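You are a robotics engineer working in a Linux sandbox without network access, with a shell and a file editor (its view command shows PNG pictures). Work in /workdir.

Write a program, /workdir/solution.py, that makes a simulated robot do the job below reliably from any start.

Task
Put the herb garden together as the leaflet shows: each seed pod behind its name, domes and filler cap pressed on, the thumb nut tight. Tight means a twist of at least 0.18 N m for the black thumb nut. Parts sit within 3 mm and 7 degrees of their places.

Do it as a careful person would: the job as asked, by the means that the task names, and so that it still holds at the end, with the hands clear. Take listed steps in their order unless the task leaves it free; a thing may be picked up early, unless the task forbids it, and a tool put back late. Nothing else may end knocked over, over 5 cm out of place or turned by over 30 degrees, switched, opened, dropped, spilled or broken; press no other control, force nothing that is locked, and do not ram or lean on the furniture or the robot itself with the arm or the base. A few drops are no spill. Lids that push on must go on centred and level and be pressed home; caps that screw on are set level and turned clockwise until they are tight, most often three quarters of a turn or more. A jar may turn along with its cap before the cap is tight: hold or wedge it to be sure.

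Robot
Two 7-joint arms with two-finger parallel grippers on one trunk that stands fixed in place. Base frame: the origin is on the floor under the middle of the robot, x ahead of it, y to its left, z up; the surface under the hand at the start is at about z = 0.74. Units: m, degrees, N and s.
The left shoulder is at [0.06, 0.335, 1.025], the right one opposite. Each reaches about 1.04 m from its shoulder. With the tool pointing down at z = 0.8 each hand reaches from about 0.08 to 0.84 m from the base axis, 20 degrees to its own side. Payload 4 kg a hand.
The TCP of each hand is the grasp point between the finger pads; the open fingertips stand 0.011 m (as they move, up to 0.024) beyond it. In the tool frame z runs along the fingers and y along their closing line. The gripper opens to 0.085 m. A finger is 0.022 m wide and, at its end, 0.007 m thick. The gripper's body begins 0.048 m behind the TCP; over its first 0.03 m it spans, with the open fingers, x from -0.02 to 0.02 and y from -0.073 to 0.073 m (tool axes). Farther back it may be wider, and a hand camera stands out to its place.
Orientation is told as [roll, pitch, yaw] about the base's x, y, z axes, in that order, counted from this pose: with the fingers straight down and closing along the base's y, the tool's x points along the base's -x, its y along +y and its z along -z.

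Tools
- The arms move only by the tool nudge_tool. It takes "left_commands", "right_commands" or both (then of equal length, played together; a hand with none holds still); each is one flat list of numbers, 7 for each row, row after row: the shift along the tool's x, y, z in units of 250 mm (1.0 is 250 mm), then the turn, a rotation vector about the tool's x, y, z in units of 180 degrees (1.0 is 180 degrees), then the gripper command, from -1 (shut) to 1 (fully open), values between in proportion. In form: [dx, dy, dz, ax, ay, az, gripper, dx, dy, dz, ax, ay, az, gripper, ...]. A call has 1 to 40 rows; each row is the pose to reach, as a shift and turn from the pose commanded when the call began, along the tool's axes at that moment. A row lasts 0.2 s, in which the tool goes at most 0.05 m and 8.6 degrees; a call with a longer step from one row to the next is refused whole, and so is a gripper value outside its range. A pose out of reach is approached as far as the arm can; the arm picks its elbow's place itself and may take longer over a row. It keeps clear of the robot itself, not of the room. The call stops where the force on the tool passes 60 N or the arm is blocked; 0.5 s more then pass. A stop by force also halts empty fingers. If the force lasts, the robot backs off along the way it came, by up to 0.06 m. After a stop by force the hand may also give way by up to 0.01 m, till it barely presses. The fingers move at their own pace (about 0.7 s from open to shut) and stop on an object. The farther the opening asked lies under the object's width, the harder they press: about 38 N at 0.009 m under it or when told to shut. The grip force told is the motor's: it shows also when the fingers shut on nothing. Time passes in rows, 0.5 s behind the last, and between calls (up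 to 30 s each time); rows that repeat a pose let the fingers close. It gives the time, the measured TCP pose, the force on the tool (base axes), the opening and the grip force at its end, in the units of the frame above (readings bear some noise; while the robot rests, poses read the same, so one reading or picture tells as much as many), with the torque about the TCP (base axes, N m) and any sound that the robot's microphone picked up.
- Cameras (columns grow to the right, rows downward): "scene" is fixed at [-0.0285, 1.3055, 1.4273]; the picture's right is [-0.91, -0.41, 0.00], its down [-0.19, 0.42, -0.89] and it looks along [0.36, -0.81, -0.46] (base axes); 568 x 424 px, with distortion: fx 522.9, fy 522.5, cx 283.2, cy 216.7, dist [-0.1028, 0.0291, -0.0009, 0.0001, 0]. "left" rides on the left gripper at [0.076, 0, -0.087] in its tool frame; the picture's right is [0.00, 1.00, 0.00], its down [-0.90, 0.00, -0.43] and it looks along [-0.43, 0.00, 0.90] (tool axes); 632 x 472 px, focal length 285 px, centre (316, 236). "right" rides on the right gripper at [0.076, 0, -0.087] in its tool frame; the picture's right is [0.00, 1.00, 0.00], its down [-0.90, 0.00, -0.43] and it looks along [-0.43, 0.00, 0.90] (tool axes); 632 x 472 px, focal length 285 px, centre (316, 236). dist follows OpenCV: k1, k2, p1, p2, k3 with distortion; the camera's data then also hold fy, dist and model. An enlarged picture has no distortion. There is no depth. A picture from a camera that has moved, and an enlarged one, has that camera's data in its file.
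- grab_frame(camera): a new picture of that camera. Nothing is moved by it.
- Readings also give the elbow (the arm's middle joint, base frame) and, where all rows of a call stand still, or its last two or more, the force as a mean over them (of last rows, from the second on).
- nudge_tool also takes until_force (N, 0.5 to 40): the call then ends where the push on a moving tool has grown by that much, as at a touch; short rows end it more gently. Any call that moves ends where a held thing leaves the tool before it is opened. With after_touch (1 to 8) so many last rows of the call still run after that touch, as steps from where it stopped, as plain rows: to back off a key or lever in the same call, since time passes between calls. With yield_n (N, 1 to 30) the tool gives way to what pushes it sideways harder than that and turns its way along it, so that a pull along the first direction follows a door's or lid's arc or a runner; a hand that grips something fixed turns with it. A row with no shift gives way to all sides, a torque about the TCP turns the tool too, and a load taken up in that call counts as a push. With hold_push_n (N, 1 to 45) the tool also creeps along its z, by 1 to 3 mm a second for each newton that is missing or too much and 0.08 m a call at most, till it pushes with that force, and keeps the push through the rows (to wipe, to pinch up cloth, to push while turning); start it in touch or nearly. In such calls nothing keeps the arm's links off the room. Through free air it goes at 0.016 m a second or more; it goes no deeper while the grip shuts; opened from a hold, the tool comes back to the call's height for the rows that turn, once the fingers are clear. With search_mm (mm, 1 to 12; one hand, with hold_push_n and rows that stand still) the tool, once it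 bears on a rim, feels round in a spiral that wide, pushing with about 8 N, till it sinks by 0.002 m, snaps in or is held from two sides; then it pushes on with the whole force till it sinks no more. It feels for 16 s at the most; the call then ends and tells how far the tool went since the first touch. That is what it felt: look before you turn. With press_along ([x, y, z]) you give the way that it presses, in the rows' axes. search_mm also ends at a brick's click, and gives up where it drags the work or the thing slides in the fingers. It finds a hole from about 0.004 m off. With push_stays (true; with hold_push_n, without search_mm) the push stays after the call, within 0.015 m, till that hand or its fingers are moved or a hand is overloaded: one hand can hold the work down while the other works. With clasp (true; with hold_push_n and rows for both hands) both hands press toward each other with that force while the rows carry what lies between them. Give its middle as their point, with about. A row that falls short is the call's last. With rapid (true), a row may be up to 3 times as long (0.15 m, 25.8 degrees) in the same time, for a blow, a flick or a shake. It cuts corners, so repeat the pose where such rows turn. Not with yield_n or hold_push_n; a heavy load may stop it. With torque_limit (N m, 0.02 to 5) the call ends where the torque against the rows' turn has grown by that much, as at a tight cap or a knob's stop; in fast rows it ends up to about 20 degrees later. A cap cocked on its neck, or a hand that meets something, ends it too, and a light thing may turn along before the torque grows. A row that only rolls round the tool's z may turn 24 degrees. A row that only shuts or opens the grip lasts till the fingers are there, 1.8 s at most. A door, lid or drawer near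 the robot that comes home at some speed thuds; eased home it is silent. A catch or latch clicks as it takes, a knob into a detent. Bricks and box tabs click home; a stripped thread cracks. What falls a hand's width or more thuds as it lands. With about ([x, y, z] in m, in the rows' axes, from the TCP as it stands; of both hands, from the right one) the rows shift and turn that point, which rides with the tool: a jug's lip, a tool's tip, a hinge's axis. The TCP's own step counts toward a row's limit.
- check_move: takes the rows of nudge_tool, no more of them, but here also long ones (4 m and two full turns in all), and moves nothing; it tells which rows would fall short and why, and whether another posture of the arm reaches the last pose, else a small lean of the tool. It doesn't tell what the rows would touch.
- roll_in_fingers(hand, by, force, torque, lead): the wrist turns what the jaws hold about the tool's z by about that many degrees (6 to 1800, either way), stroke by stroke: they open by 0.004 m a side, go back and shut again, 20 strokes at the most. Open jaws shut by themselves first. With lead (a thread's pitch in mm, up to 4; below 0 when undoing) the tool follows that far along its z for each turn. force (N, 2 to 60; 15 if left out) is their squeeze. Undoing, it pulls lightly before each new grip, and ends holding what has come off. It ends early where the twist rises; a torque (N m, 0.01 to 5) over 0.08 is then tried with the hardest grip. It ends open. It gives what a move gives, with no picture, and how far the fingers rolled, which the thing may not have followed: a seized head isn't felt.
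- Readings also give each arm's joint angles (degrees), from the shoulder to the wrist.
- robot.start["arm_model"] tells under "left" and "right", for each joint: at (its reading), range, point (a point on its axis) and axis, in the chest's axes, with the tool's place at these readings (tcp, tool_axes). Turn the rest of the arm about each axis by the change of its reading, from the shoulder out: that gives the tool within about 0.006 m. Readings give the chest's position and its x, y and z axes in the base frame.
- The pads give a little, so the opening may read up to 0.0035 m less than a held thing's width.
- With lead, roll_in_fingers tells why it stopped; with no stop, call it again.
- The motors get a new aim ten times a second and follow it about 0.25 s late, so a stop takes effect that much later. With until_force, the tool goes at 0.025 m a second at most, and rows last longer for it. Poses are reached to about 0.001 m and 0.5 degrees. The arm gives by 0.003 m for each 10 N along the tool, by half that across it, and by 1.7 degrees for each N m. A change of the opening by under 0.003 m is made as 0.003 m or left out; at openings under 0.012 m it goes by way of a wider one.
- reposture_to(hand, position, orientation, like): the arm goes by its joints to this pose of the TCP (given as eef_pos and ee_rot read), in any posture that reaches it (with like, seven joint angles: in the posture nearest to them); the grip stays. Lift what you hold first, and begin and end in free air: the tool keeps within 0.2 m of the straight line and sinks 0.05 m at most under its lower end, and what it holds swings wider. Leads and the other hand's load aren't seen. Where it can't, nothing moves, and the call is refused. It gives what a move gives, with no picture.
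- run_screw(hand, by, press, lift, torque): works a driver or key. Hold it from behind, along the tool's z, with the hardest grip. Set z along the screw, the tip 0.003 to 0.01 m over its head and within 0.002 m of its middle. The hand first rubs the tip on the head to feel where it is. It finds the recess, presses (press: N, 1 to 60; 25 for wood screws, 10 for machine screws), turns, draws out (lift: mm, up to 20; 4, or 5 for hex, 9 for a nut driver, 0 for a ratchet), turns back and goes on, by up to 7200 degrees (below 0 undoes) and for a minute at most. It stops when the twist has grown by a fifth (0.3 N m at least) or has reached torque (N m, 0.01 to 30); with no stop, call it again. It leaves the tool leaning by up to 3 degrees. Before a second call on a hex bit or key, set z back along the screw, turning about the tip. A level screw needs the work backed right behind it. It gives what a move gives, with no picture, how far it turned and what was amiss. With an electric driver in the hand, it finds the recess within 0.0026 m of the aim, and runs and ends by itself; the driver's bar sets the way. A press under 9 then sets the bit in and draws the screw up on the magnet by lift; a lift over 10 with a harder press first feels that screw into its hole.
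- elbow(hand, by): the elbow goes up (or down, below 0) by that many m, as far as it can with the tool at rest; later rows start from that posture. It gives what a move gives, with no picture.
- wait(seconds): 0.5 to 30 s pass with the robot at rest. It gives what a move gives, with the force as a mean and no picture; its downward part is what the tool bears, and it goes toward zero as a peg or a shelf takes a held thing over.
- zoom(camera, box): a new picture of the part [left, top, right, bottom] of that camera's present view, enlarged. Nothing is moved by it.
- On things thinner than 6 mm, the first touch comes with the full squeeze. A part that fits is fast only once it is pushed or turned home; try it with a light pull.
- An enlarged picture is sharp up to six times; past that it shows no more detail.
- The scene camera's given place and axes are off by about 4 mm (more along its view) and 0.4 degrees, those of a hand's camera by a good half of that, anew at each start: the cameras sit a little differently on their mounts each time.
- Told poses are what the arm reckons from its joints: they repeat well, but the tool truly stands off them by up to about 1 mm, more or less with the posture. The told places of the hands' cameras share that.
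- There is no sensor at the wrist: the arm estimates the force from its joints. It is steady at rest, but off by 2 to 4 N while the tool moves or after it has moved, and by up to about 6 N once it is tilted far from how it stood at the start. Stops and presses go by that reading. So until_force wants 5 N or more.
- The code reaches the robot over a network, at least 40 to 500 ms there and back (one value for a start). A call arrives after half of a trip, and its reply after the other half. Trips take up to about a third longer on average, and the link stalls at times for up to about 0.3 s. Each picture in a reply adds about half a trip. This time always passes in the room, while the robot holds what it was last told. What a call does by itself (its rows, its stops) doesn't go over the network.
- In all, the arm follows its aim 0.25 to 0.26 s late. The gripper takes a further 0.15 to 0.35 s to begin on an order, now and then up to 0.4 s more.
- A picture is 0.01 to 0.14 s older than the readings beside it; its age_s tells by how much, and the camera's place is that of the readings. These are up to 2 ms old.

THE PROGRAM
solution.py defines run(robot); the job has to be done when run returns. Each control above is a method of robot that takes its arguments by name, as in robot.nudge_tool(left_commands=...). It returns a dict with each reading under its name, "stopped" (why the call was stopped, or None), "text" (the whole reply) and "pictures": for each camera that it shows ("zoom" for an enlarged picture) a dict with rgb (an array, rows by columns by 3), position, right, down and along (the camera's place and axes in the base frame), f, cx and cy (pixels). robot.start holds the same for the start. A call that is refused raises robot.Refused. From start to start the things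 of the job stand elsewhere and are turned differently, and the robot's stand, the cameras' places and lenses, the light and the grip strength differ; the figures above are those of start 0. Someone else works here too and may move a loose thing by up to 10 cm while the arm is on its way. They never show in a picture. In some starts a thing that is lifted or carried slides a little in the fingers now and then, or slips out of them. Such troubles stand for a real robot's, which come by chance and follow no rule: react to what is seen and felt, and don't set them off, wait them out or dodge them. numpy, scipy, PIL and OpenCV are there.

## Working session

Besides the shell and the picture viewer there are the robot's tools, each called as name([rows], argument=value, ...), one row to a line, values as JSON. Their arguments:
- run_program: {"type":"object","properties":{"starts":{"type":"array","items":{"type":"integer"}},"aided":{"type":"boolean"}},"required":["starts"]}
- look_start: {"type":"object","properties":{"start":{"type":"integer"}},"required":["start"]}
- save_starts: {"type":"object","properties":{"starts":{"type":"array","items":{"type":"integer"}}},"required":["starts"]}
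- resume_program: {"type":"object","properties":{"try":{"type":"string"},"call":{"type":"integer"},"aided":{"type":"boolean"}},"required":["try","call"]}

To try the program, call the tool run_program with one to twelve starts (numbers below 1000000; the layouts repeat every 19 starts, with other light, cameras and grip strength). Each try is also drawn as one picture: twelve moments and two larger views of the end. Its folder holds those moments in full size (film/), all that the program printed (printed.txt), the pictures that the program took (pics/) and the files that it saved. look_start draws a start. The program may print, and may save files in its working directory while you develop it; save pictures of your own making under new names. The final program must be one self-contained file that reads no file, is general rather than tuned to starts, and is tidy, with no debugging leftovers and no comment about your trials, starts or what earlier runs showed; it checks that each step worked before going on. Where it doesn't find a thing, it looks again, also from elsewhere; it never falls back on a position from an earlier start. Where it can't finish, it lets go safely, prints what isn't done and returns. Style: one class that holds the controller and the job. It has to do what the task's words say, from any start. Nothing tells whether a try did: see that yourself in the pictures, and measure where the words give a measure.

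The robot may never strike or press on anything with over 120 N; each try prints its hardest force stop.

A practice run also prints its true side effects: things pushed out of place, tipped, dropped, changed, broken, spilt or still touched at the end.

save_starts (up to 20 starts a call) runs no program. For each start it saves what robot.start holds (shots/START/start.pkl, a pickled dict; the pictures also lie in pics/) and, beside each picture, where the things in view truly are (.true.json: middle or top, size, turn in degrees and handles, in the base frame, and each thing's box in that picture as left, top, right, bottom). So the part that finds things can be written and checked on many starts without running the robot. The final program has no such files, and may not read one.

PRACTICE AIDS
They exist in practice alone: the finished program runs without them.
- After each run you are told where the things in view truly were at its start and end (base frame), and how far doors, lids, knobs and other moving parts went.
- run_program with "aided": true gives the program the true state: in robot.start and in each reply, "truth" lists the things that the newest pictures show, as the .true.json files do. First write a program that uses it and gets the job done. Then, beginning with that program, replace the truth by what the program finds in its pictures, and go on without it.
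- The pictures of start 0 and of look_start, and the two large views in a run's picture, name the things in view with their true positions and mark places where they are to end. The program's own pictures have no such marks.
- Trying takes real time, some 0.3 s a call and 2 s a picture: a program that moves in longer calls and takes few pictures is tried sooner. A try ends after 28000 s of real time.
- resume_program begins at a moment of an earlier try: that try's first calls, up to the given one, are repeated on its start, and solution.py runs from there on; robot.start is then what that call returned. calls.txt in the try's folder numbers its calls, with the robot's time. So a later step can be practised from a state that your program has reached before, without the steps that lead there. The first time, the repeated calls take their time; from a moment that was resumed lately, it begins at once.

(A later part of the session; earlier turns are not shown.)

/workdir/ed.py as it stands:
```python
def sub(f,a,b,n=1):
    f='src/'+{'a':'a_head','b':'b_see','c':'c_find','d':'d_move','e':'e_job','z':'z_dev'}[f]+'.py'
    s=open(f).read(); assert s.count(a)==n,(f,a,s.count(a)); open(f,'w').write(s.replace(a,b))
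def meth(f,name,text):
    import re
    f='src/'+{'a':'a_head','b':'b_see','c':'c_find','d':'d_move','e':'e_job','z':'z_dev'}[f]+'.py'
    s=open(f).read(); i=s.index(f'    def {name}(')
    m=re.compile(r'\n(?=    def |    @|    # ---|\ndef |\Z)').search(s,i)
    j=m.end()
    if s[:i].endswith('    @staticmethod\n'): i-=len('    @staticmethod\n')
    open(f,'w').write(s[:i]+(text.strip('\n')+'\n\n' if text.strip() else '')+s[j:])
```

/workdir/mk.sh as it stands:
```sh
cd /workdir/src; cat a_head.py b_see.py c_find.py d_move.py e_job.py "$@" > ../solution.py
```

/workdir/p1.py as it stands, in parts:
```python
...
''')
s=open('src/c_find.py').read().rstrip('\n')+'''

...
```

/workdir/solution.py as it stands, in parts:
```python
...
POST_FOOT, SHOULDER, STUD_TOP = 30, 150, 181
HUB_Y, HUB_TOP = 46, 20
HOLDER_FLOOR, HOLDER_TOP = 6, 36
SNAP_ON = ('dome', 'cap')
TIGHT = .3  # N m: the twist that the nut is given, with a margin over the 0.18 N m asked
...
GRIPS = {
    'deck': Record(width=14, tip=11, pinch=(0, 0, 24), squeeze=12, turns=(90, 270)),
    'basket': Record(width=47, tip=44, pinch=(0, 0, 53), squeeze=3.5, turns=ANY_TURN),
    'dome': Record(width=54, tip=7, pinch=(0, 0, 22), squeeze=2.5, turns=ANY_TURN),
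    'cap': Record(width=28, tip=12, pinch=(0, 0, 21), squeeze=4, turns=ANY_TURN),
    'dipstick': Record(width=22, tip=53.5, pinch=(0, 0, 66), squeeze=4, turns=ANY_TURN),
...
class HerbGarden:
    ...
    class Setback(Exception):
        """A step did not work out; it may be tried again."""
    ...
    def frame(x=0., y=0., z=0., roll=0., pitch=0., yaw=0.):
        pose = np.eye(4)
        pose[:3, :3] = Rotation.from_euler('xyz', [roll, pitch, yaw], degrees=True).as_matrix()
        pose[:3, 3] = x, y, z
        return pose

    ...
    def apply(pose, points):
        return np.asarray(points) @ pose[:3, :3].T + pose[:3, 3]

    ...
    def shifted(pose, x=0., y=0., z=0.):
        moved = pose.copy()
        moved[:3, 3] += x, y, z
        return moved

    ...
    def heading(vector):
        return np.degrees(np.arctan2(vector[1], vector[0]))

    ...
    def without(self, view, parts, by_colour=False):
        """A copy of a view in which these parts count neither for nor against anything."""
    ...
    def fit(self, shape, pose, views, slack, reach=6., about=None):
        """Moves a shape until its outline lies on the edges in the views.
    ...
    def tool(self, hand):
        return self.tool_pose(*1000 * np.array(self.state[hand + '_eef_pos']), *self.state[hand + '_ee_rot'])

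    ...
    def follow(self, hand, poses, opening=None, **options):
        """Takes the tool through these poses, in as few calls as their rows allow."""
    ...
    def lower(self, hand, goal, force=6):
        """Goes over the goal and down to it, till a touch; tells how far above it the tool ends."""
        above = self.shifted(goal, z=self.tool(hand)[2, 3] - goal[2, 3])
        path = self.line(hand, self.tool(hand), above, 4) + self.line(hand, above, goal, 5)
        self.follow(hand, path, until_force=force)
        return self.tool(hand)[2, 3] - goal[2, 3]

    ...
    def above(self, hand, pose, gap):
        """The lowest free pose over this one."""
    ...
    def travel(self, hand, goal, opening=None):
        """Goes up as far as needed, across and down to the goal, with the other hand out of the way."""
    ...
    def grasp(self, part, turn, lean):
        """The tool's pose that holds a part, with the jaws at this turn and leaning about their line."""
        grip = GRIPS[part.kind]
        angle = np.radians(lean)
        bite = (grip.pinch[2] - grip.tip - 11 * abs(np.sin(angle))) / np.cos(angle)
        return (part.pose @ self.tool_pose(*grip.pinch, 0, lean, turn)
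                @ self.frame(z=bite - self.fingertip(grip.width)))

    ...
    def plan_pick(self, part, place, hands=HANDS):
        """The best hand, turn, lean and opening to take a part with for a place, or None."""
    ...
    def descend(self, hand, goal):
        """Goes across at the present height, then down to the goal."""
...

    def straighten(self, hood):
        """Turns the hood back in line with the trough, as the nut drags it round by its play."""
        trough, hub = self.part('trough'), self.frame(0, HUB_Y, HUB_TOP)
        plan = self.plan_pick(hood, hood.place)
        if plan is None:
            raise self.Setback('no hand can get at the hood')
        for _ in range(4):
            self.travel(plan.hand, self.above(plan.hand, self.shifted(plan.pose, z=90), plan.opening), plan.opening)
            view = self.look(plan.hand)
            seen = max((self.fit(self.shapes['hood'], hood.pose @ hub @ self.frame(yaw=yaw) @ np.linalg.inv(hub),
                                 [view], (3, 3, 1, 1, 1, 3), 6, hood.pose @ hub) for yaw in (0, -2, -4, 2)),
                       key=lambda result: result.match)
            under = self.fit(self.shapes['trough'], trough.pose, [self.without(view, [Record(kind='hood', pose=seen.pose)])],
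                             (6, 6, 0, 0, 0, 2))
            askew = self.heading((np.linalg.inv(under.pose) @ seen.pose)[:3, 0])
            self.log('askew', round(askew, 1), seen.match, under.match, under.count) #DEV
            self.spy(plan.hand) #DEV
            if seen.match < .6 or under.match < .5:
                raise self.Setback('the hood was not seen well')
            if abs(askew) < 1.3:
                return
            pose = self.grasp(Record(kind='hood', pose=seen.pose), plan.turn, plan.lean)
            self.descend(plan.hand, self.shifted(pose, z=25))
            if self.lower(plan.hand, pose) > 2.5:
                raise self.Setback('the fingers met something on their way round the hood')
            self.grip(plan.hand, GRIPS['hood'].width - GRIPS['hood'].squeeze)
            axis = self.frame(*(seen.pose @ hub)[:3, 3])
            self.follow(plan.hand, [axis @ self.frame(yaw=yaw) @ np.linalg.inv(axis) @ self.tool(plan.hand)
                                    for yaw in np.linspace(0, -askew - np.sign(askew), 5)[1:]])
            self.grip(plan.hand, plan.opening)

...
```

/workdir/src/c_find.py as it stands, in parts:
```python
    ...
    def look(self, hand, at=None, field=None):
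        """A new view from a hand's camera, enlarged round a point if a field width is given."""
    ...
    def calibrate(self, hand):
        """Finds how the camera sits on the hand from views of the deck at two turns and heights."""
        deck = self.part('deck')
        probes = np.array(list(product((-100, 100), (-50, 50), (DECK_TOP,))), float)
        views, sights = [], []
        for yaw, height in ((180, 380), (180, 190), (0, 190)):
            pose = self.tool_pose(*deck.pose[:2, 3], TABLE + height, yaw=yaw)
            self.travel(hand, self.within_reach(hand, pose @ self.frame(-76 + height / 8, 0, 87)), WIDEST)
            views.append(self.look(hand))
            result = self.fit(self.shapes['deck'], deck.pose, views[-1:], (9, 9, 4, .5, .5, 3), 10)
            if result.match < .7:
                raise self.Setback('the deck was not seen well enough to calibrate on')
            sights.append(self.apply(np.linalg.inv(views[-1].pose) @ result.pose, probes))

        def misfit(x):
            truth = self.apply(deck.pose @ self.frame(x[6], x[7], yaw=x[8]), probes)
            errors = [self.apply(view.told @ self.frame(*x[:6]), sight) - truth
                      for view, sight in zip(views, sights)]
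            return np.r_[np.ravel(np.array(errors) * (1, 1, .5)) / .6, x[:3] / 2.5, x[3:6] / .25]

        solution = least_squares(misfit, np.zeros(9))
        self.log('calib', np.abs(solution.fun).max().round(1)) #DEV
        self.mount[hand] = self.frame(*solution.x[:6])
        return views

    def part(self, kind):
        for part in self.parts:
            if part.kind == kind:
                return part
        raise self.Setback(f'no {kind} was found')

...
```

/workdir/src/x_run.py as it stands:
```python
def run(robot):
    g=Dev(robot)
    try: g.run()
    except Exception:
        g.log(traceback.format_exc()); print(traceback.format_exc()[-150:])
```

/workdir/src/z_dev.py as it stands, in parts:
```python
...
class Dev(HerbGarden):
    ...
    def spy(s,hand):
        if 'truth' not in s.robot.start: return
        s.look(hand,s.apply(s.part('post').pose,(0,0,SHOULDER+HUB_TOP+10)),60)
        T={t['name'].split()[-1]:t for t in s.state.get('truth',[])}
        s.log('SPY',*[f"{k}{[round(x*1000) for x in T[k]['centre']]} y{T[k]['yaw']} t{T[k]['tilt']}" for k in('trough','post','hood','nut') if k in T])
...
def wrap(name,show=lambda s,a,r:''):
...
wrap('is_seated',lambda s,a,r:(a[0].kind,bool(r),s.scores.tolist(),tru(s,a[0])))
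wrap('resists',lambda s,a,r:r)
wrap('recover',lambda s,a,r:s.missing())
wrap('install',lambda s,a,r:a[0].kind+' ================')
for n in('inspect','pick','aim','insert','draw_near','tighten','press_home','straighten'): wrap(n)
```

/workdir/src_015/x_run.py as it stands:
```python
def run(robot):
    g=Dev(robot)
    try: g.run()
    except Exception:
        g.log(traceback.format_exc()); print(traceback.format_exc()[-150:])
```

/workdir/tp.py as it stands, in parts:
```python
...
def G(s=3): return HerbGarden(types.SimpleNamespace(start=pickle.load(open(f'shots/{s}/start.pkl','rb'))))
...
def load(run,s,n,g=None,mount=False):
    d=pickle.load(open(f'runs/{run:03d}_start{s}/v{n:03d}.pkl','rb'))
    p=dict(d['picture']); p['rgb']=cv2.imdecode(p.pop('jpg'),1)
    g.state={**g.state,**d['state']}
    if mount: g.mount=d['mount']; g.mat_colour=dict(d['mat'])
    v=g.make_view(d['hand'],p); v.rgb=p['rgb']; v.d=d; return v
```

View /workdir/v/m1.png

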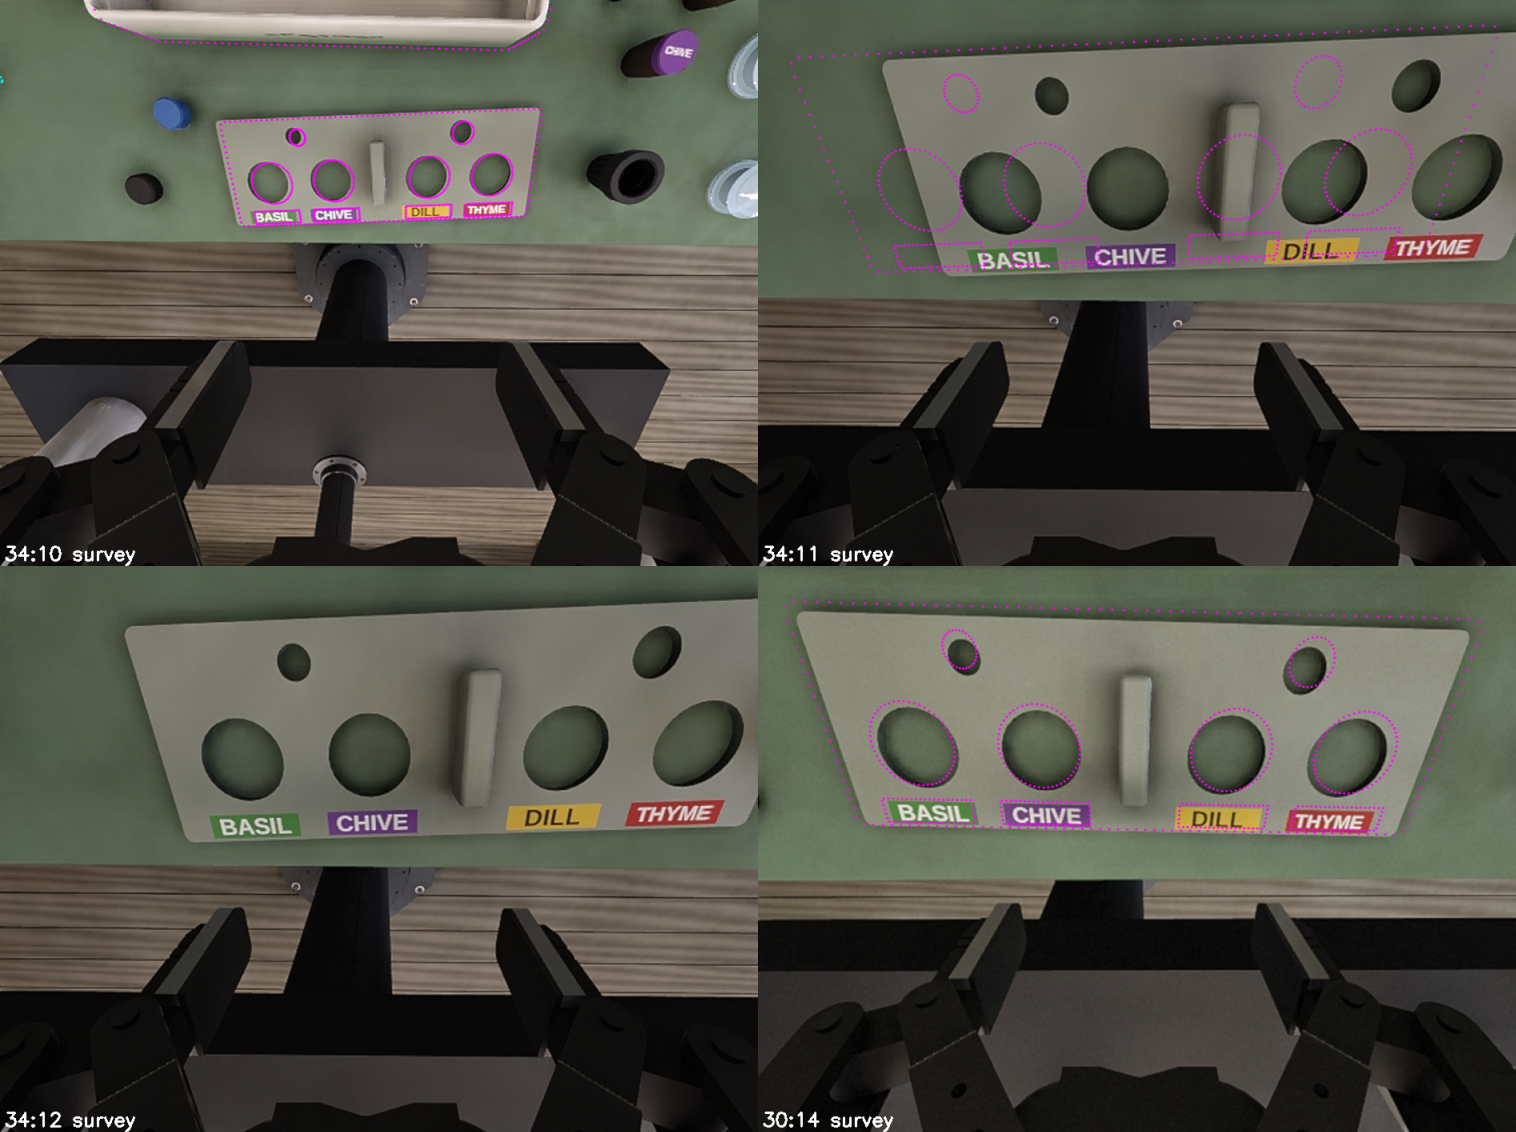

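```bash
cd /workdir && cat > p2.py <<'E'
from ed import *
meth('e','straighten','''
    def straighten(self, hood):
        """Turns the hood back in line with the trough, as the nut drags it round by its play."""
        plan, grip = self.plan_pick(hood, hood.place), GRIPS['hood']
        if plan is None:
            raise self.Setback('no hand can get at the hood')
        hand = plan.hand
        for attempt in range(3):
            self.travel(hand, self.above(hand, self.shifted(plan.pose, z=90), plan.opening), plan.opening)
            pose, askew = self.locate_hood(hood, self.look(hand))
            self.spy(hand) #DEV
            if abs(askew) < (1.7, 1.7, 3.5)[attempt]:
                return
            goal = self.grasp(Record(kind='hood', pose=pose), plan.turn, plan.lean)
            self.descend(hand, self.shifted(goal, z=25))
            if self.lower(hand, goal) > 2.5:
                raise self.Setback('the fingers met something on their way round the hood')
            self.grip(hand, grip.width - grip.squeeze)
            axis = self.frame(*self.apply(pose, (0, HUB_Y, 0)))
            turns = np.linspace(0, -askew - np.sign(askew) * (POST_TWIST + attempt), 6)[1:]
            self.follow(hand, [axis @ self.frame(yaw=turn) @ np.linalg.inv(axis) @ self.tool(hand) for turn in turns])
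            self.grip(hand, plan.opening)
        raise self.Setback('the hood stays askew')
''')
s=open('src/c_find.py').read().rstrip('\n')+'''

    def locate_hood(self, hood, view):
        """The pose of the hood on its post, and how far it is turned against the trough."""
        hub = hood.pose @ self.frame(0, HUB_Y, HUB_TOP)
        guesses = [hub @ self.frame(yaw=yaw) @ np.linalg.inv(hub) @ hood.pose for yaw in (0, -2, -4, 2)]
        seen = max((self.fit(self.shapes['hood'], guess, [view], (3, 3, 1, 1, 1, 3), 6, hub) for guess in guesses),
                   key=lambda result: result.match)
        view = self.without(view, [Record(kind='hood', pose=seen.pose)])
        under = self.fit(self.shapes['trough'], self.part('trough').pose, [view], (6, 6, 0, 0, 0, 2))
        self.scores = np.round([seen.match, under.match], 2) #DEV
        if min(seen.match, under.match) < .45:
            raise self.Setback('the hood was not seen well')
        return seen.pose, self.heading((np.linalg.inv(under.pose) @ seen.pose)[:3, 0])

'''
open('src/c_find.py','w').write(s)
sub('a',"HUB_Y, HUB_TOP = 46, 20\n","HUB_Y, HUB_TOP = 46, 20\nPOST_TWIST = 3  # how far the post gives before the hood slips round on it\n")
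sub('c',"        self.mount[hand] = self.frame(*solution.x[:6])\n","        if abs(solution.fun).max() > 4.5:\n            raise self.Setback('the views of the deck do not agree')\n        self.mount[hand] = self.frame(*solution.x[:6])\n")
sub('z',"wrap('resists'","wrap('locate_hood',lambda s,a,r:(round(float(r[1]),1),s.scores.tolist()))\nwrap('resists'")
sub('z',"""        if 'truth' not in s.robot.start: return
        s.look(hand,s.apply(s.part('post').pose,(0,0,SHOULDER+HUB_TOP+10)),60)
""","")
E
python p2.py && sh mk.sh z_dev.py x_run.py && python -c "import ast;ast.parse(open('solution.py').read())" && cat > t24.py <<'E'
from tp import *
for s,n in((34,56),(34,58),(30,45),(20,44),(37,50)):
    g=G(s%19); v=load(16,s,n,g,True); g.parts=[Record(kind=k,pose=p,place=pl) for k,p,pl in v.d['parts']]
    print(s,n,g.locate_hood(g.part('hood'),v)[1],g.scores)
E
python t24.py; python vw.py 16 34:58
```

```text
34 56 -3.594222149370196 [0.68 0.95]
34 58 -1.6698584711217046 [0.64 0.92]
30 45 -3.3210136267260624 [0.68 0.88]
20 44 -3.268535430616293 [0.74 1.  ]
37 50 -2.0269017583205575 [0.67 0.93]
```

View /workdir/v/m1.png

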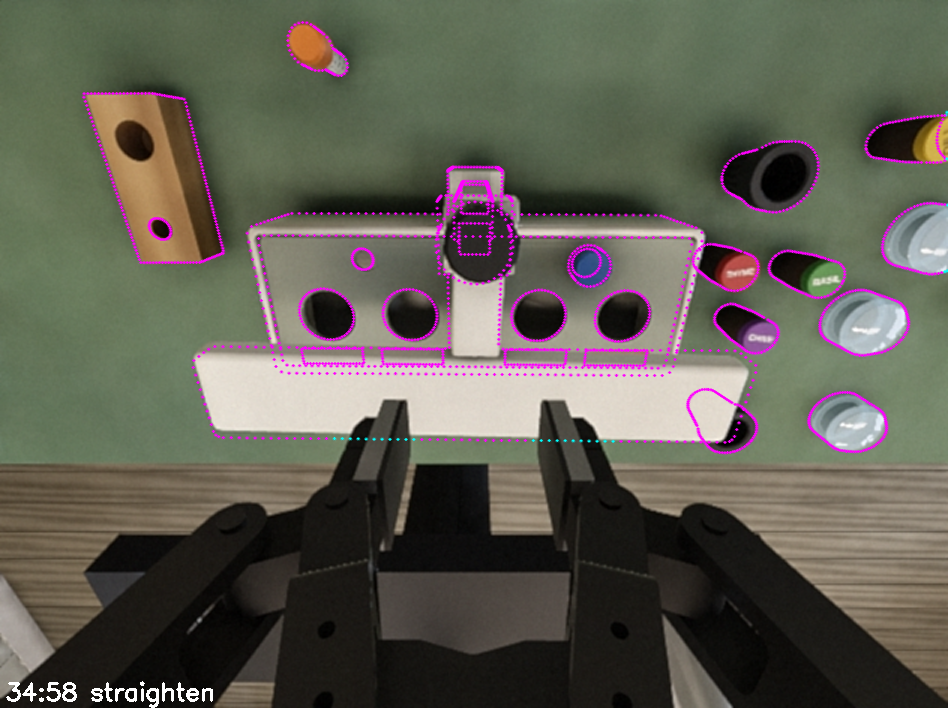

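```bash
cd /workdir && python - <<'E'
from ed import *
sub('c',"        hub = hood.pose @ self.frame(0, HUB_Y, HUB_TOP)\n","        view = self.without(view, [self.part('nut')])\n        hub = hood.pose @ self.frame(0, HUB_Y, HUB_TOP)\n")
E
python t24.py; sh mk.sh z_dev.py x_run.py
```

```text
34 56 -3.5988496197139197 [0.84 0.95]
34 58 -1.6634598280494848 [0.76 0.92]
30 45 -3.3068641007919863 [0.8  0.89]
20 44 -3.284556152613502 [0.91 1.  ]
37 50 -2.01436325189562 [0.77 0.93]
```

run_program(starts=[38,39,41,43,44,47,48,50,51,53,54,56], aided=true)

```text
start 38: the program ran to its end; ended at 845 s after 408 calls; force stops 0; side effects: none; picture: runs/017_start38/film.png
truly, at the start (base frame, m): herb trough middle [0.508, 0.116, 0.776], turned -90.0 degrees; grey planter deck middle [0.336, 0.11, 0.755], turned -93.0 degrees; net basket middle [0.421, -0.404, 0.768], turned 58.0 degrees; green basil pod middle [0.598, -0.109, 0.767], turned -70.0 degrees; net basket middle [0.51, -0.161, 0.768], turned 64.0 degrees; purple chive pod middle [0.283, -0.244, 0.767], turned -117.0 degrees; net basket middle [0.679, -0.051, 0.768], turned -68.0 degrees; yellow dill pod middle [0.672, -0.137, 0.767], turned -124.0 degrees; net basket middle [0.335, -0.111, 0.768], turned -69.0 degrees; red thyme pod middle [0.324, -0.18, 0.767], turned -107.0 degrees; orange dipstick middle [0.628, 0.187, 0.775], turned -150.0 degrees; lamp post middle [0.57, 0.345, 0.836], turned -90.0 degrees; white lamp hood middle [0.517, 0.524, 0.75], turned -32.0 degrees; clear dome middle [0.403, -0.23, 0.758], turned -85.0 degrees; clear dome middle [0.396, -0.306, 0.758], turned -92.0 degrees; clear dome middle [0.477, -0.302, 0.758], turned -89.0 degrees
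truly, at the end (base frame, m): herb trough middle [0.493, 0.1, 0.776], turned -90.0 degrees; grey planter deck middle [0.475, 0.099, 0.819], turned -90.0 degrees; net basket middle [0.467, 0.149, 0.798], turned 117.0 degrees; green basil pod middle [0.469, 0.215, 0.813], turned -43.0 degrees; net basket middle [0.466, 0.048, 0.798], turned 94.0 degrees; purple chive pod middle [0.468, 0.15, 0.813], turned -73.0 degrees; net basket middle [0.466, -0.017, 0.798], turned -53.0 degrees; yellow dill pod middle [0.465, 0.049, 0.813], turned -93.0 degrees; net basket middle [0.468, 0.215, 0.798], turned -24.0 degrees; red thyme pod middle [0.465, -0.018, 0.813], turned -92.0 degrees; orange dipstick middle [0.511, 0.182, 0.795], turned -165.0 degrees; lamp post middle [0.552, 0.099, 0.861], turned -90.0 degrees; white lamp hood middle [0.504, 0.099, 0.929], turned -91.0 degrees; clear dome middle [0.467, 0.149, 0.837], turned -58.0 degrees; clear dome middle [0.468, 0.215, 0.837], turned -47.0 degrees; clear dome middle [0.466, 0.048, 0.837], turned -44.0 degrees
The herb garden is put together.

start 39: the program ran to its end; ended at 789 s after 351 calls; force stops 0; side effects: none; picture: runs/017_start39/film.png
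truly, at the start (base frame, m): herb trough middle [0.679, 0.087, 0.776], turned 101.0 degrees; grey planter deck middle [0.443, 0.103, 0.755], turned -79.0 degrees; net basket middle [0.407, -0.395, 0.768], turned -133.0 degrees; green basil pod middle [0.501, -0.119, 0.767], turned -121.0 degrees; net basket middle [0.581, -0.168, 0.768], turned 86.0 degrees; purple chive pod middle [0.54, -0.234, 0.767], turned -106.0 degrees; net basket middle [0.387, -0.13, 0.768], turned -160.0 degrees; yellow dill pod middle [0.605, -0.244, 0.767], turned -117.0 degrees; net basket middle [0.769, -0.181, 0.768], turned 32.0 degrees; red thyme pod middle [0.454, -0.214, 0.767], turned 149.0 degrees; orange dipstick middle [0.38, 0.358, 0.775], turned 119.0 degrees; lamp post middle [0.67, 0.345, 0.836], turned -90.0 degrees; white lamp hood middle [0.623, 0.526, 0.75], turned -8.0 degrees; clear dome middle [0.41, -0.303, 0.758], turned -90.0 degrees; clear dome middle [0.497, -0.344, 0.758], turned -140.0 degrees; clear dome middle [0.593, -0.318, 0.758], turned -103.0 degrees
truly, at the end (base frame, m): herb trough middle [0.558, 0.054, 0.776], turned 98.0 degrees; grey planter deck middle [0.575, 0.057, 0.819], turned 98.0 degrees; net basket middle [0.566, 0.172, 0.798], turned 71.0 degrees; red thyme pod middle [0.566, 0.171, 0.813], turned -171.0 degrees; orange dipstick middle [0.551, -0.031, 0.795], turned 22.0 degrees; lamp post middle [0.497, 0.046, 0.861], turned -82.0 degrees; white lamp hood middle [0.546, 0.049, 0.908], turned 100.0 degrees; clear dome middle [0.601, -0.057, 0.837], turned -66.0 degrees; clear dome middle [0.589, 0.009, 0.837], turned -111.0 degrees; clear dome middle [0.576, 0.108, 0.837], turned -79.0 degrees; clear dome middle [0.566, 0.172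, 0.837], turned -66.0 degrees; blue filler cap middle [0.53, 0.134, 0.814], turned 63.0 degrees; black thumb nut middle [0.45, 0.344, 0.749], turned -143.0 degrees; feeder gable middle [0.48, -0.71, 0.79], turned -90.0 degrees; feeder gable middle [0.63, -0.71, 0.79], turned -90.0 degrees
Trying again, as the hood is not seen in its place.
ion.py", line 465, in find
    self.scores.append(score) #DEV
    ^^^^^^^^^^^^^^^^^^
AttributeError: 'numpy.float64' object has no attribute 'append'

start 41: the program ran to its end; ended at 830 s after 370 calls; force stops 0; side effects: none; picture: runs/017_start41/film.png
truly, at the start (base frame, m): herb trough middle [0.564, 0.045, 0.776], turned -90.0 degrees; grey planter deck middle [0.394, 0.053, 0.755], turned -84.0 degrees; net basket middle [0.414, -0.497, 0.768], turned 133.0 degrees; green basil pod middle [0.488, -0.174, 0.767], turned -73.0 degrees; net basket middle [0.783, 0.015, 0.768], turned 66.0 degrees; purple chive pod middle [0.338, -0.206, 0.767], turned -31.0 degrees; net basket middle [0.769, -0.368, 0.768], turned 70.0 degrees; yellow dill pod middle [0.706, -0.252, 0.767], turned -107.0 degrees; net basket middle [0.607, -0.2, 0.768], turned -134.0 degrees; red thyme pod middle [0.47, -0.283, 0.767], turned 131.0 degrees; orange dipstick middle [0.623, 0.239, 0.775], turned -139.0 degrees; lamp post middle [0.62, 0.295, 0.836], turned -90.0 degrees; white lamp hood middle [0.502, 0.483, 0.75], turned 143.0 degrees; clear dome middle [0.359, -0.314, 0.758], turned -65.0 degrees; clear dome middle [0.455, -0.368, 0.758], turned 50.0 degrees; clear dome middle [0.546, -0.374, 0.758], turned -101.0 degrees
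truly, at the end (base frame, m): herb trough middle [0.553, 0.041, 0.776], turned -90.0 degrees; grey planter deck middle [0.534, 0.042, 0.819], turned -90.0 degrees; net basket middle [0.527, 0.159, 0.798], turned -153.0 degrees; green basil pod middle [0.527, 0.159, 0.813], turned -42.0 degrees; net basket middle [0.527, -0.073, 0.798], turned 96.0 degrees; purple chive pod middle [0.527, 0.094, 0.813], turned -16.0 degrees; net basket middle [0.525, -0.008, 0.798], turned 127.0 degrees; yellow dill pod middle [0.525, -0.007, 0.813], turned -65.0 degrees; net basket middle [0.526, 0.093, 0.798], turned -105.0 degrees; red thyme pod middle [0.527, -0.073, 0.813], turned 161.0 degrees; orange dipstick middle [0.571, 0.125, 0.795], turned -94.0 degrees; lamp post middle [0.611, 0.04, 0.861], turned -90.0 degrees; white lamp hood middle [0.563, 0.04, 0.929], turned -90.0 degrees; clear dome middle [0.527, 0.159, 0.837], turned 23.0 degrees; clear dome middle [0.526, 0.093, 0.837], turned 94.0 degrees; clear dome middle [0.525, -0.008, 0.837], turned -55.0 degrees
The herb garden is put together.

start 43: the program ran to its end; ended at 159 s after 72 calls; force stops 0; side effects: none; picture: runs/017_start43/film.png
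truly, at the start (base frame, m): herb trough middle [0.555, -0.089, 0.776], turned -87.0 degrees; grey planter deck middle [0.388, -0.121, 0.755], turned -88.0 degrees; net basket middle [0.403, -0.334, 0.768], turned -107.0 degrees; green basil pod middle [0.511, -0.362, 0.767], turned -62.0 degrees; net basket middle [0.484, -0.585, 0.768], turned 101.0 degrees; purple chive pod middle [0.329, -0.409, 0.767], turned 167.0 degrees; net basket middle [0.599, -0.361, 0.768], turned 107.0 degrees; yellow dill pod middle [0.697, -0.379, 0.767], turned -110.0 degrees; net basket middle [0.704, -0.185, 0.768], turned -88.0 degrees; red thyme pod middle [0.501, -0.421, 0.767], turned -105.0 degrees; orange dipstick middle [0.801, -0.079, 0.775], turned -118.0 degrees; lamp post middle [0.62, 0.145, 0.836], turned -90.0 degrees; white lamp hood middle [0.543, 0.273, 0.75], turned -10.0 degrees; clear dome middle [0.415, -0.427, 0.758], turned 89.0 degrees; clear dome middle [0.366, -0.525, 0.758], turned -93.0 degrees; clear dome middle [0.583, -0.439, 0.758], turned -90.0 degrees
truly, at the end (base frame, m): herb trough middle [0.509, -0.082, 0.776], turned -86.0 degrees; grey planter deck middle [0.489, -0.083, 0.819], turned -86.0 degrees; net basket middle [0.475, 0.031, 0.798], turned -58.0 degrees; green basil pod middle [0.511, -0.362, 0.767], turned -62.0 degrees; net basket middle [0.481, -0.526, 0.768], turned 98.0 degrees; purple chive pod middle [0.329, -0.409, 0.767], turned 167.0 degrees; net basket middle [0.599, -0.361, 0.768], turned 107.0 degrees; yellow dill pod middle [0.697, -0.379, 0.767], turned -110.0 degrees; net basket middle [0.704, -0.185, 0.768], turned -88.0 degrees; red thyme pod middle [0.501, -0.421, 0.767], turned -105.0 degrees; orange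 dipstick middle [0.801, -0.079, 0.775], turned -118.0 degrees; lamp post middle [0.62, 0.145, 0.836], turned -90.0 degrees; white lamp hood middle [0.543, 0.273, 0.75], turned -10.0 degrees; clear dome middle [0.415, -0.427, 0.758], turned 89.0 degrees; clear dome middle [0.366, -0.525, 0.758], turned -93.0 degrees; clear dome middle [0.583, -0.439, 0.758], turned -90.0 degrees
ion.py", line 465, in find
    self.scores.append(score) #DEV
    ^^^^^^^^^^^^^^^^^^
AttributeError: 'numpy.ndarray' object has no attribute 'append'

start 44: the program ran to its end; ended at 454 s after 252 calls; force stops 0; side effects: none; picture: runs/017_start44/film.png
truly, at the start (base frame, m): herb trough middle [0.65, -0.098, 0.776], turned 95.0 degrees; grey planter deck middle [0.469, -0.082, 0.755], turned -91.0 degrees; net basket middle [0.451, -0.364, 0.768], turned -112.0 degrees; green basil pod middle [0.659, -0.358, 0.767], turned -80.0 degrees; net basket middle [0.531, -0.351, 0.768], turned -29.0 degrees; purple chive pod middle [0.431, -0.445, 0.767], turned -107.0 degrees; net basket middle [0.853, -0.579, 0.768], turned -72.0 degrees; yellow dill pod middle [0.726, -0.402, 0.767], turned -67.0 degrees; net basket middle [0.771, -0.33, 0.768], turned -68.0 degrees; red thyme pod middle [0.527, -0.434, 0.767], turned -113.0 degrees; orange dipstick middle [0.514, 0.243, 0.775], turned -173.0 degrees; lamp post middle [0.72, 0.145, 0.836], turned -90.0 degrees; white lamp hood middle [0.645, 0.354, 0.75], turned -177.0 degrees; clear dome middle [0.448, -0.545, 0.758], turned -79.0 degrees; clear dome middle [0.551, -0.55, 0.758], turned -146.0 degrees; clear dome middle [0.643, -0.452, 0.758], turned 27.0 degrees
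truly, at the end (base frame, m): herb trough middle [0.544, -0.059, 0.776], turned 94.0 degrees; grey planter deck middle [0.563, -0.057, 0.819], turned 94.0 degrees; net basket middle [0.58, -0.172, 0.798], turned -92.0 degrees; green basil pod middle [0.581, -0.172, 0.813], turned -60.0 degrees; net basket middle [0.575, -0.106, 0.798], turned -8.0 degrees; purple chive pod middle [0.575, -0.106, 0.813], turned -56.0 degrees; net basket middle [0.562, 0.06, 0.798], turned 37.0 degrees; yellow dill pod middle [0.568, -0.006, 0.813], turned -30.0 degrees; net basket middle [0.567, -0.006, 0.798], turned -17.0 degrees; red thyme pod middle [0.562, 0.06, 0.813], turned -63.0 degrees; orange dipstick middle [0.514, 0.243, 0.775], turned -173.0 degrees; lamp post middle [0.72, 0.145, 0.836], turned -90.0 degrees; white lamp hood middle [0.645, 0.354, 0.75], turned -177.0 degrees; clear dome middle [0.58, -0.172, 0.837], turned -27.0 degrees; clear dome middle [0.575, -0.106, 0.837], turned -96.0 degrees; clear dome middle [0.567, -0.006, 0.837], turned 63.0 degrees
ion.py", line 465, in find
    self.scores.append(score) #DEV
    ^^^^^^^^^^^^^^^^^^
AttributeError: 'numpy.ndarray' object has no attribute 'append'

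start 47: the program ran to its end; ended at 407 s after 229 calls; force stops 0; side effects: none; picture: runs/017_start47/film.png
truly, at the start (base frame, m): herb trough middle [0.495, -0.052, 0.776], turned -89.0 degrees; grey planter deck middle [0.298, -0.001, 0.755], turned -101.0 degrees; net basket middle [0.501, -0.283, 0.768], turned 157.0 degrees; green basil pod middle [0.381, -0.324, 0.767], turned -123.0 degrees; net basket middle [0.37, -0.58, 0.768], turned 107.0 degrees; purple chive pod middle [0.261, -0.368, 0.767], turned -101.0 degrees; net basket middle [0.268, -0.561, 0.768], turned 29.0 degrees; yellow dill pod middle [0.576, -0.398, 0.767], turned -8.0 degrees; net basket middle [0.629, -0.302, 0.768], turned -177.0 degrees; red thyme pod middle [0.259, -0.263, 0.767], turned -55.0 degrees; orange dipstick middle [0.603, 0.145, 0.775], turned -52.0 degrees; lamp post middle [0.52, 0.195, 0.836], turned -90.0 degrees; white lamp hood middle [0.362, 0.425, 0.75], turned 7.0 degrees; clear dome middle [0.256, -0.475, 0.758], turned -77.0 degrees; clear dome middle [0.351, -0.429, 0.758], turned -60.0 degrees; clear dome middle [0.442, -0.469, 0.758], turned -88.0 degrees
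truly, at the end (base frame, m): herb trough middle [0.495, -0.052, 0.776], turned -89.0 degrees; grey planter deck middle [0.477, -0.051, 0.819], turned -89.0 degrees; net basket middle [0.471, -0.102, 0.798], turned -172.0 degrees; green basil pod middle [0.468, 0.065, 0.813], turned -83.0 degrees; net basket middle [0.469, -0.001, 0.798], turned -178.0 degrees; purple chive pod middle [0.469, 0.0, 0.813], turned -56.0 degrees; net basket middle [0.468, 0.065, 0.798], turned 121.0 degrees; yellow dill pod middle [0.472, -0.101, 0.813], turned 38.0 degrees; net basket middle [0.472, -0.168, 0.798], turned -162.0 degrees; red thyme pod middle [0.471, -0.168, 0.813], turned -23.0 degrees; orange dipstick middle [0.603, 0.145, 0.775], turned -52.0 degrees; lamp post middle [0.52, 0.195, 0.836], turned -90.0 degrees; white lamp hood middle [0.362, 0.425, 0.75], turned 7.0 degrees; clear dome middle [0.468, 0.065, 0.837], turned -1.0 degrees; clear dome middle [0.469, -0.001, 0.837], turned 0.0 degrees; clear dome middle [0.431, -0.341, 0.758], turned -79.0 degrees
Trying again, as the dome slipped out of the fingers.
ion.py", line 465, in find
    self.scores.append(score) #DEV
    ^^^^^^^^^^^^^^^^^^
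AttributeError: 'numpy.float64' object has no attribute 'append'

start 48: the program ran to its end; ended at 785 s after 390 calls; force stops 0; side effects: none; picture: runs/017_start48/film.png
truly, at the start (base frame, m): herb trough middle [0.588, 0.13, 0.776], turned -90.0 degrees; grey planter deck middle [0.43, 0.1, 0.755], turned -91.0 degrees; net basket middle [0.535, -0.095, 0.768], turned -65.0 degrees; green basil pod middle [0.703, -0.154, 0.767], turned -33.0 degrees; net basket middle [0.784, -0.401, 0.768], turned -14.0 degrees; purple chive pod middle [0.429, -0.239, 0.767], turned 22.0 degrees; net basket middle [0.41, -0.111, 0.768], turned -152.0 degrees; yellow dill pod middle [0.782, -0.208, 0.767], turned -67.0 degrees; net basket middle [0.46, -0.413, 0.768], turned 125.0 degrees; red thyme pod middle [0.548, -0.251, 0.767], turned 156.0 degrees; orange dipstick middle [0.722, 0.094, 0.775], turned -39.0 degrees; lamp post middle [0.67, 0.345, 0.836], turned -90.0 degrees; white lamp hood middle [0.567, 0.529, 0.75], turned -85.0 degrees; clear dome middle [0.428, -0.331, 0.758], turned -89.0 degrees; clear dome middle [0.513, -0.333, 0.758], turned -93.0 degrees; clear dome middle [0.591, -0.313, 0.758], turned -90.0 degrees
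truly, at the end (base frame, m): herb trough middle [0.458, 0.104, 0.776], turned -90.0 degrees; grey planter deck middle [0.44, 0.105, 0.819], turned -91.0 degrees; net basket middle [0.432, 0.055, 0.798], turned -80.0 degrees; green basil pod middle [0.433, 0.222, 0.813], turned 12.0 degrees; net basket middle [0.431, -0.011, 0.798], turned 45.0 degrees; purple chive pod middle [0.433, 0.156, 0.813], turned 66.0 degrees; net basket middle [0.434, 0.221, 0.798], turned -121.0 degrees; yellow dill pod middle [0.433, 0.055, 0.813], turned -24.0 degrees; net basket middle [0.433, 0.156, 0.798], turned -176.0 degrees; red thyme pod middle [0.431, -0.011, 0.813], turned -175.0 degrees; orange dipstick middle [0.478, 0.187, 0.795], turned -145.0 degrees; lamp post middle [0.517, 0.103, 0.861], turned -90.0 degrees; white lamp hood middle [0.469, 0.104, 0.929], turned -91.0 degrees; clear dome middle [0.434, 0.221, 0.837], turned -28.0 degrees; clear dome middle [0.433, 0.156, 0.837], turned -34.0 degrees; clear dome middle [0.432, 0.055, 0.837], turned -46.0 degrees
The herb garden is put together.

start 50: the program ran to its end; ended at 753 s after 369 calls; force stops 0; side effects: none; picture: runs/017_start50/film.png
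truly, at the start (base frame, m): herb trough middle [0.607, 0.059, 0.776], turned -5.0 degrees; grey planter deck middle [0.33, 0.095, 0.755], turned -83.0 degrees; net basket middle [0.497, -0.436, 0.768], turned 41.0 degrees; green basil pod middle [0.63, -0.086, 0.767], turned -113.0 degrees; net basket middle [0.49, -0.111, 0.768], turned -106.0 degrees; purple chive pod middle [0.306, -0.159, 0.767], turned -76.0 degrees; net basket middle [0.684, -0.249, 0.768], turned 145.0 degrees; yellow dill pod middle [0.46, -0.209, 0.767], turned -111.0 degrees; net basket middle [0.689, -0.372, 0.768], turned -177.0 degrees; red thyme pod middle [0.388, -0.178, 0.767], turned -53.0 degrees; orange dipstick middle [0.485, 0.221, 0.775], turned 82.0 degrees; lamp post middle [0.57, 0.345, 0.836], turned -90.0 degrees; white lamp hood middle [0.513, 0.504, 0.75], turned 168.0 degrees; clear dome middle [0.307, -0.243, 0.758], turned -94.0 degrees; clear dome middle [0.396, -0.298, 0.758], turned -108.0 degrees; clear dome middle [0.537, -0.207, 0.758], turned -178.0 degrees
truly, at the end (base frame, m): herb trough middle [0.528, 0.05, 0.776], turned -5.0 degrees; grey planter deck middle [0.527, 0.032, 0.819], turned -5.0 degrees; net basket middle [0.477, 0.028, 0.798], turned 96.0 degrees; green basil pod middle [0.411, 0.035, 0.813], turned -85.0 degrees; net basket middle [0.411, 0.035, 0.798], turned -77.0 degrees; purple chive pod middle [0.476, 0.027, 0.813], turned -68.0 degrees; net basket middle [0.577, 0.02, 0.798], turned 168.0 degrees; yellow dill pod middle [0.577, 0.019, 0.813], turned -85.0 degrees; net basket middle [0.642, 0.012, 0.798], turned -119.0 degrees; red thyme pod middle [0.642, 0.012, 0.813], turned -24.0 degrees; orange dipstick middle [0.448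, 0.076, 0.795], turned 61.0 degrees; lamp post middle [0.535, 0.108, 0.861], turned -95.0 degrees; white lamp hood middle [0.53, 0.061, 0.929], turned -7.0 degrees; clear dome middle [0.411, 0.035, 0.837], turned -82.0 degrees; clear dome middle [0.477, 0.028, 0.837], turned -84.0 degrees; clear dome middle [0.642, 0.012, 0.837], turned -155.0 degrees
The herb garden is put together.

start 51: the program ran to its end; ended at 408 s after 221 calls; force stops 0; side effects: none; picture: runs/017_start51/film.png
truly, at the start (base frame, m): herb trough middle [0.635, -0.007, 0.776], turned -84.0 degrees; grey planter deck middle [0.449, -0.082, 0.755], turned 83.0 degrees; net basket middle [0.439, -0.503, 0.768], turned -141.0 degrees; green basil pod middle [0.575, -0.292, 0.767], turned -127.0 degrees; net basket middle [0.556, -0.497, 0.768], turned 110.0 degrees; purple chive pod middle [0.385, -0.299, 0.767], turned -63.0 degrees; net basket middle [0.872, -0.335, 0.768], turned -51.0 degrees; yellow dill pod middle [0.736, -0.292, 0.767], turned 69.0 degrees; net basket middle [0.762, -0.489, 0.768], turned -165.0 degrees; red thyme pod middle [0.631, -0.309, 0.767], turned -72.0 degrees; orange dipstick middle [0.779, -0.085, 0.775], turned 175.0 degrees; lamp post middle [0.67, 0.245, 0.836], turned -90.0 degrees; white lamp hood middle [0.542, 0.482, 0.75], turned -172.0 degrees; clear dome middle [0.475, -0.326, 0.758], turned -158.0 degrees; clear dome middle [0.444, -0.414, 0.758], turned -90.0 degrees; clear dome middle [0.579, -0.405, 0.758], turned 100.0 degrees
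truly, at the end (base frame, m): herb trough middle [0.558, 0.012, 0.776], turned -84.0 degrees; grey planter deck middle [0.539, 0.011, 0.819], turned -84.0 degrees; net basket middle [0.52, 0.126, 0.798], turned -75.0 degrees; green basil pod middle [0.521, 0.125, 0.813], turned -90.0 degrees; net basket middle [0.526, 0.06, 0.798], turned 161.0 degrees; purple chive pod middle [0.527, 0.06, 0.813], turned -27.0 degrees; net basket middle [0.544, -0.105, 0.798], turned 15.0 degrees; yellow dill pod middle [0.538, -0.039, 0.813], turned 105.0 degrees; red thyme pod middle [0.544, -0.105, 0.813], turned -52.0 degrees; orange dipstick middle [0.779, -0.085, 0.775], turned 175.0 degrees; lamp post middle [0.67, 0.245, 0.836], turned -90.0 degrees; white lamp hood middle [0.542, 0.482, 0.75], turned -172.0 degrees; clear dome middle [0.526, 0.06, 0.837], turned -120.0 degrees; clear dome middle [0.52, 0.126, 0.837], turned -24.0 degrees; clear dome middle [0.537, -0.039, 0.837], turned 151.0 degrees; clear dome middle [0.659, -0.354, 0.758], turned -121.0 degrees
ion.py", line 465, in find
    self.scores.append(score) #DEV
    ^^^^^^^^^^^^^^^^^^
AttributeError: 'numpy.ndarray' object has no attribute 'append'

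start 53: the program ran to its end; ended at 736 s after 384 calls; force stops 0; side effects: none; picture: runs/017_start53/film.png
truly, at the start (base frame, m): herb trough middle [0.61, -0.018, 0.776], turned -91.0 degrees; grey planter deck middle [0.421, -0.061, 0.755], turned -88.0 degrees; net basket middle [0.423, -0.295, 0.768], turned -72.0 degrees; green basil pod middle [0.568, -0.334, 0.767], turned -80.0 degrees; net basket middle [0.532, -0.539, 0.768], turned 32.0 degrees; purple chive pod middle [0.518, -0.297, 0.767], turned -97.0 degrees; net basket middle [0.644, -0.277, 0.768], turned -170.0 degrees; yellow dill pod middle [0.668, -0.383, 0.767], turned 25.0 degrees; net basket middle [0.833, -0.347, 0.768], turned -141.0 degrees; red thyme pod middle [0.575, -0.265, 0.767], turned -82.0 degrees; orange dipstick middle [0.722, 0.047, 0.775], turned 13.0 degrees; lamp post middle [0.67, 0.195, 0.836], turned -90.0 degrees; white lamp hood middle [0.512, 0.362, 0.75], turned -176.0 degrees; clear dome middle [0.407, -0.44, 0.758], turned -83.0 degrees; clear dome middle [0.517, -0.414, 0.758], turned -87.0 degrees; clear dome middle [0.593, -0.443, 0.758], turned -81.0 degrees
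truly, at the end (base frame, m): herb trough middle [0.569, -0.059, 0.776], turned -91.0 degrees; grey planter deck middle [0.551, -0.059, 0.819], turned -91.0 degrees; net basket middle [0.545, 0.058, 0.798], turned -44.0 degrees; green basil pod middle [0.544, 0.057, 0.813], turned -36.0 degrees; net basket middle [0.543, -0.008, 0.798], turned 76.0 degrees; purple chive pod middle [0.543, -0.007, 0.813], turned -68.0 degrees; net basket middle [0.544, -0.109, 0.798], turned 167.0 degrees; yellow dill pod middle [0.543, -0.108, 0.813], turned 77.0 degrees; net basket middle [0.543, -0.175, 0.798], turned -65.0 degrees; red thyme pod middle [0.543, -0.176, 0.813], turned -66.0 degrees; orange dipstick middle [0.588, 0.023, 0.795], turned 162.0 degrees; lamp post middle [0.627, -0.06, 0.861], turned -91.0 degrees; white lamp hood middle [0.579, -0.06, 0.929], turned -91.0 degrees; clear dome middle [0.545, 0.058, 0.837], turned -25.0 degrees; clear dome middle [0.543, -0.008, 0.837], turned -41.0 degrees; clear dome middle [0.544, -0.109, 0.837], turned -15.0 degrees
The herb garden is put together.

start 54: the program ran to its end; ended at 99 s after 44 calls; force stops 0; side effects: herb deck is still touched; picture: runs/017_start54/film.png
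truly, at the start (base frame, m): herb trough middle [0.694, 0.051, 0.776], turned -176.0 degrees; grey planter deck middle [0.44, 0.015, 0.755], turned -85.0 degrees; net basket middle [0.569, -0.123, 0.768], turned 137.0 degrees; green basil pod middle [0.642, -0.209, 0.767], turned -104.0 degrees; net basket middle [0.528, -0.205, 0.768], turned -105.0 degrees; purple chive pod middle [0.454, -0.293, 0.767], turned -92.0 degrees; net basket middle [0.401, -0.196, 0.768], turned 17.0 degrees; yellow dill pod middle [0.698, -0.176, 0.767], turned -95.0 degrees; net basket middle [0.73, -0.092, 0.768], turned 165.0 degrees; red thyme pod middle [0.506, -0.272, 0.767], turned -104.0 degrees; orange dipstick middle [0.365, 0.354, 0.775], turned -92.0 degrees; lamp post middle [0.67, 0.295, 0.836], turned -90.0 degrees; white lamp hood middle [0.577, 0.499, 0.75], turned -34.0 degrees; clear dome middle [0.481, -0.456, 0.758], turned 92.0 degrees; clear dome middle [0.446, -0.364, 0.758], turned -104.0 degrees; clear dome middle [0.532, -0.345, 0.758], turned -102.0 degrees
truly, at the end (base frame, m): herb trough middle [0.769, 0.059, 0.776], turned -176.0 degrees; grey planter deck middle [0.689, 0.114, 0.977], turned -176.0 degrees; net basket middle [0.569, -0.123, 0.768], turned 137.0 degrees; green basil pod middle [0.642, -0.209, 0.767], turned -104.0 degrees; net basket middle [0.528, -0.205, 0.768], turned -105.0 degrees; purple chive pod middle [0.454, -0.293, 0.767], turned -92.0 degrees; net basket middle [0.401, -0.196, 0.768], turned 17.0 degrees; yellow dill pod middle [0.698, -0.176, 0.767], turned -95.0 degrees; net basket middle [0.73, -0.092, 0.768], turned 165.0 degrees; red thyme pod middle [0.506, -0.272, 0.767], turned -104.0 degrees; orange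 dipstick middle [0.365, 0.354, 0.775], turned -92.0 degrees; lamp post middle [0.67, 0.295, 0.836], turned -90.0 degrees; white lamp hood middle [0.577, 0.499, 0.75], turned -34.0 degrees; clear dome middle [0.481, -0.456, 0.758], turned 92.0 degrees; clear dome middle [0.446, -0.364, 0.758], turned -104.0 degrees; clear dome middle [0.532, -0.345, 0.758], turned -102.0 degrees
Trying again, as the trough is not where it was.
Trying again, as the deck cannot be brought to its place as it is held.
Trying again, as the deck cannot be brought to its place as it is held.
Giving up, as the deck cannot be brought to its place as it is held. Not done: deck, basket, basket, basket, basket, basil, chive, dill, thyme, dome, dome, dome, dome, cap, dipstick, post, hood, nut
Trying again, as the deck cannot be brought to its place as it is held.
Trying again, as the deck cannot be brought to its place as it is held.
Trying again, as the deck cannot be brought to its place as it is held.
The hands could not be cleared, as the deck cannot be brought to its place as it is held.

start 56: the program ran to its end; ended at 136 s after 76 calls; force stops 0; side effects: none; picture: runs/017_start56/film.png
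truly, at the start (base frame, m): herb trough middle [0.678, -0.027, 0.776], turned 7.0 degrees; grey planter deck middle [0.422, -0.021, 0.755], turned 92.0 degrees; net basket middle [0.394, -0.507, 0.768], turned -56.0 degrees; green basil pod middle [0.665, -0.219, 0.767], turned -177.0 degrees; net basket middle [0.491, -0.251, 0.768], turned 74.0 degrees; purple chive pod middle [0.39, -0.264, 0.767], turned -74.0 degrees; net basket middle [0.593, -0.203, 0.768], turned 168.0 degrees; yellow dill pod middle [0.811, -0.188, 0.767], turned -66.0 degrees; net basket middle [0.72, -0.509, 0.768], turned 55.0 degrees; red thyme pod middle [0.569, -0.318, 0.767], turned -96.0 degrees; orange dipstick middle [0.583, 0.119, 0.775], turned 64.0 degrees; lamp post middle [0.67, 0.245, 0.836], turned -90.0 degrees; white lamp hood middle [0.625, 0.446, 0.75], turned 13.0 degrees; clear dome middle [0.4, -0.347, 0.758], turned -82.0 degrees; clear dome middle [0.473, -0.464, 0.758], turned -99.0 degrees; clear dome middle [0.592, -0.458, 0.758], turned -58.0 degrees
truly, at the end (base frame, m): herb trough middle [0.563, -0.056, 0.776], turned 6.0 degrees; grey planter deck middle [0.564, -0.075, 0.819], turned 6.0 degrees; net basket middle [0.393, -0.506, 0.768], turned -60.0 degrees; green basil pod middle [0.665, -0.219, 0.767], turned -177.0 degrees; net basket middle [0.491, -0.251, 0.768], turned 74.0 degrees; purple chive pod middle [0.39, -0.264, 0.767], turned -74.0 degrees; net basket middle [0.593, -0.203, 0.768], turned 168.0 degrees; yellow dill pod middle [0.811, -0.188, 0.767], turned -66.0 degrees; net basket middle [0.72, -0.509, 0.768], turned 55.0 degrees; red thyme pod middle [0.569, -0.318, 0.767], turned -96.0 degrees; orange dipstick middle [0.583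, 0.119, 0.775], turned 64.0 degrees; lamp post middle [0.67, 0.245, 0.836], turned -90.0 degrees; white lamp hood middle [0.625, 0.446, 0.75], turned 13.0 degrees; clear dome middle [0.4, -0.347, 0.758], turned -82.0 degrees; clear dome middle [0.473, -0.464, 0.758], turned -99.0 degrees; clear dome middle [0.592, -0.458, 0.758], turned -58.0 degrees
Trying again, as the basket slipped out of the fingers.
ion.py", line 465, in find
    self.scores.append(score) #DEV
    ^^^^^^^^^^^^^^^^^^
AttributeError: 'numpy.float64' object has no attribute 'append'
```

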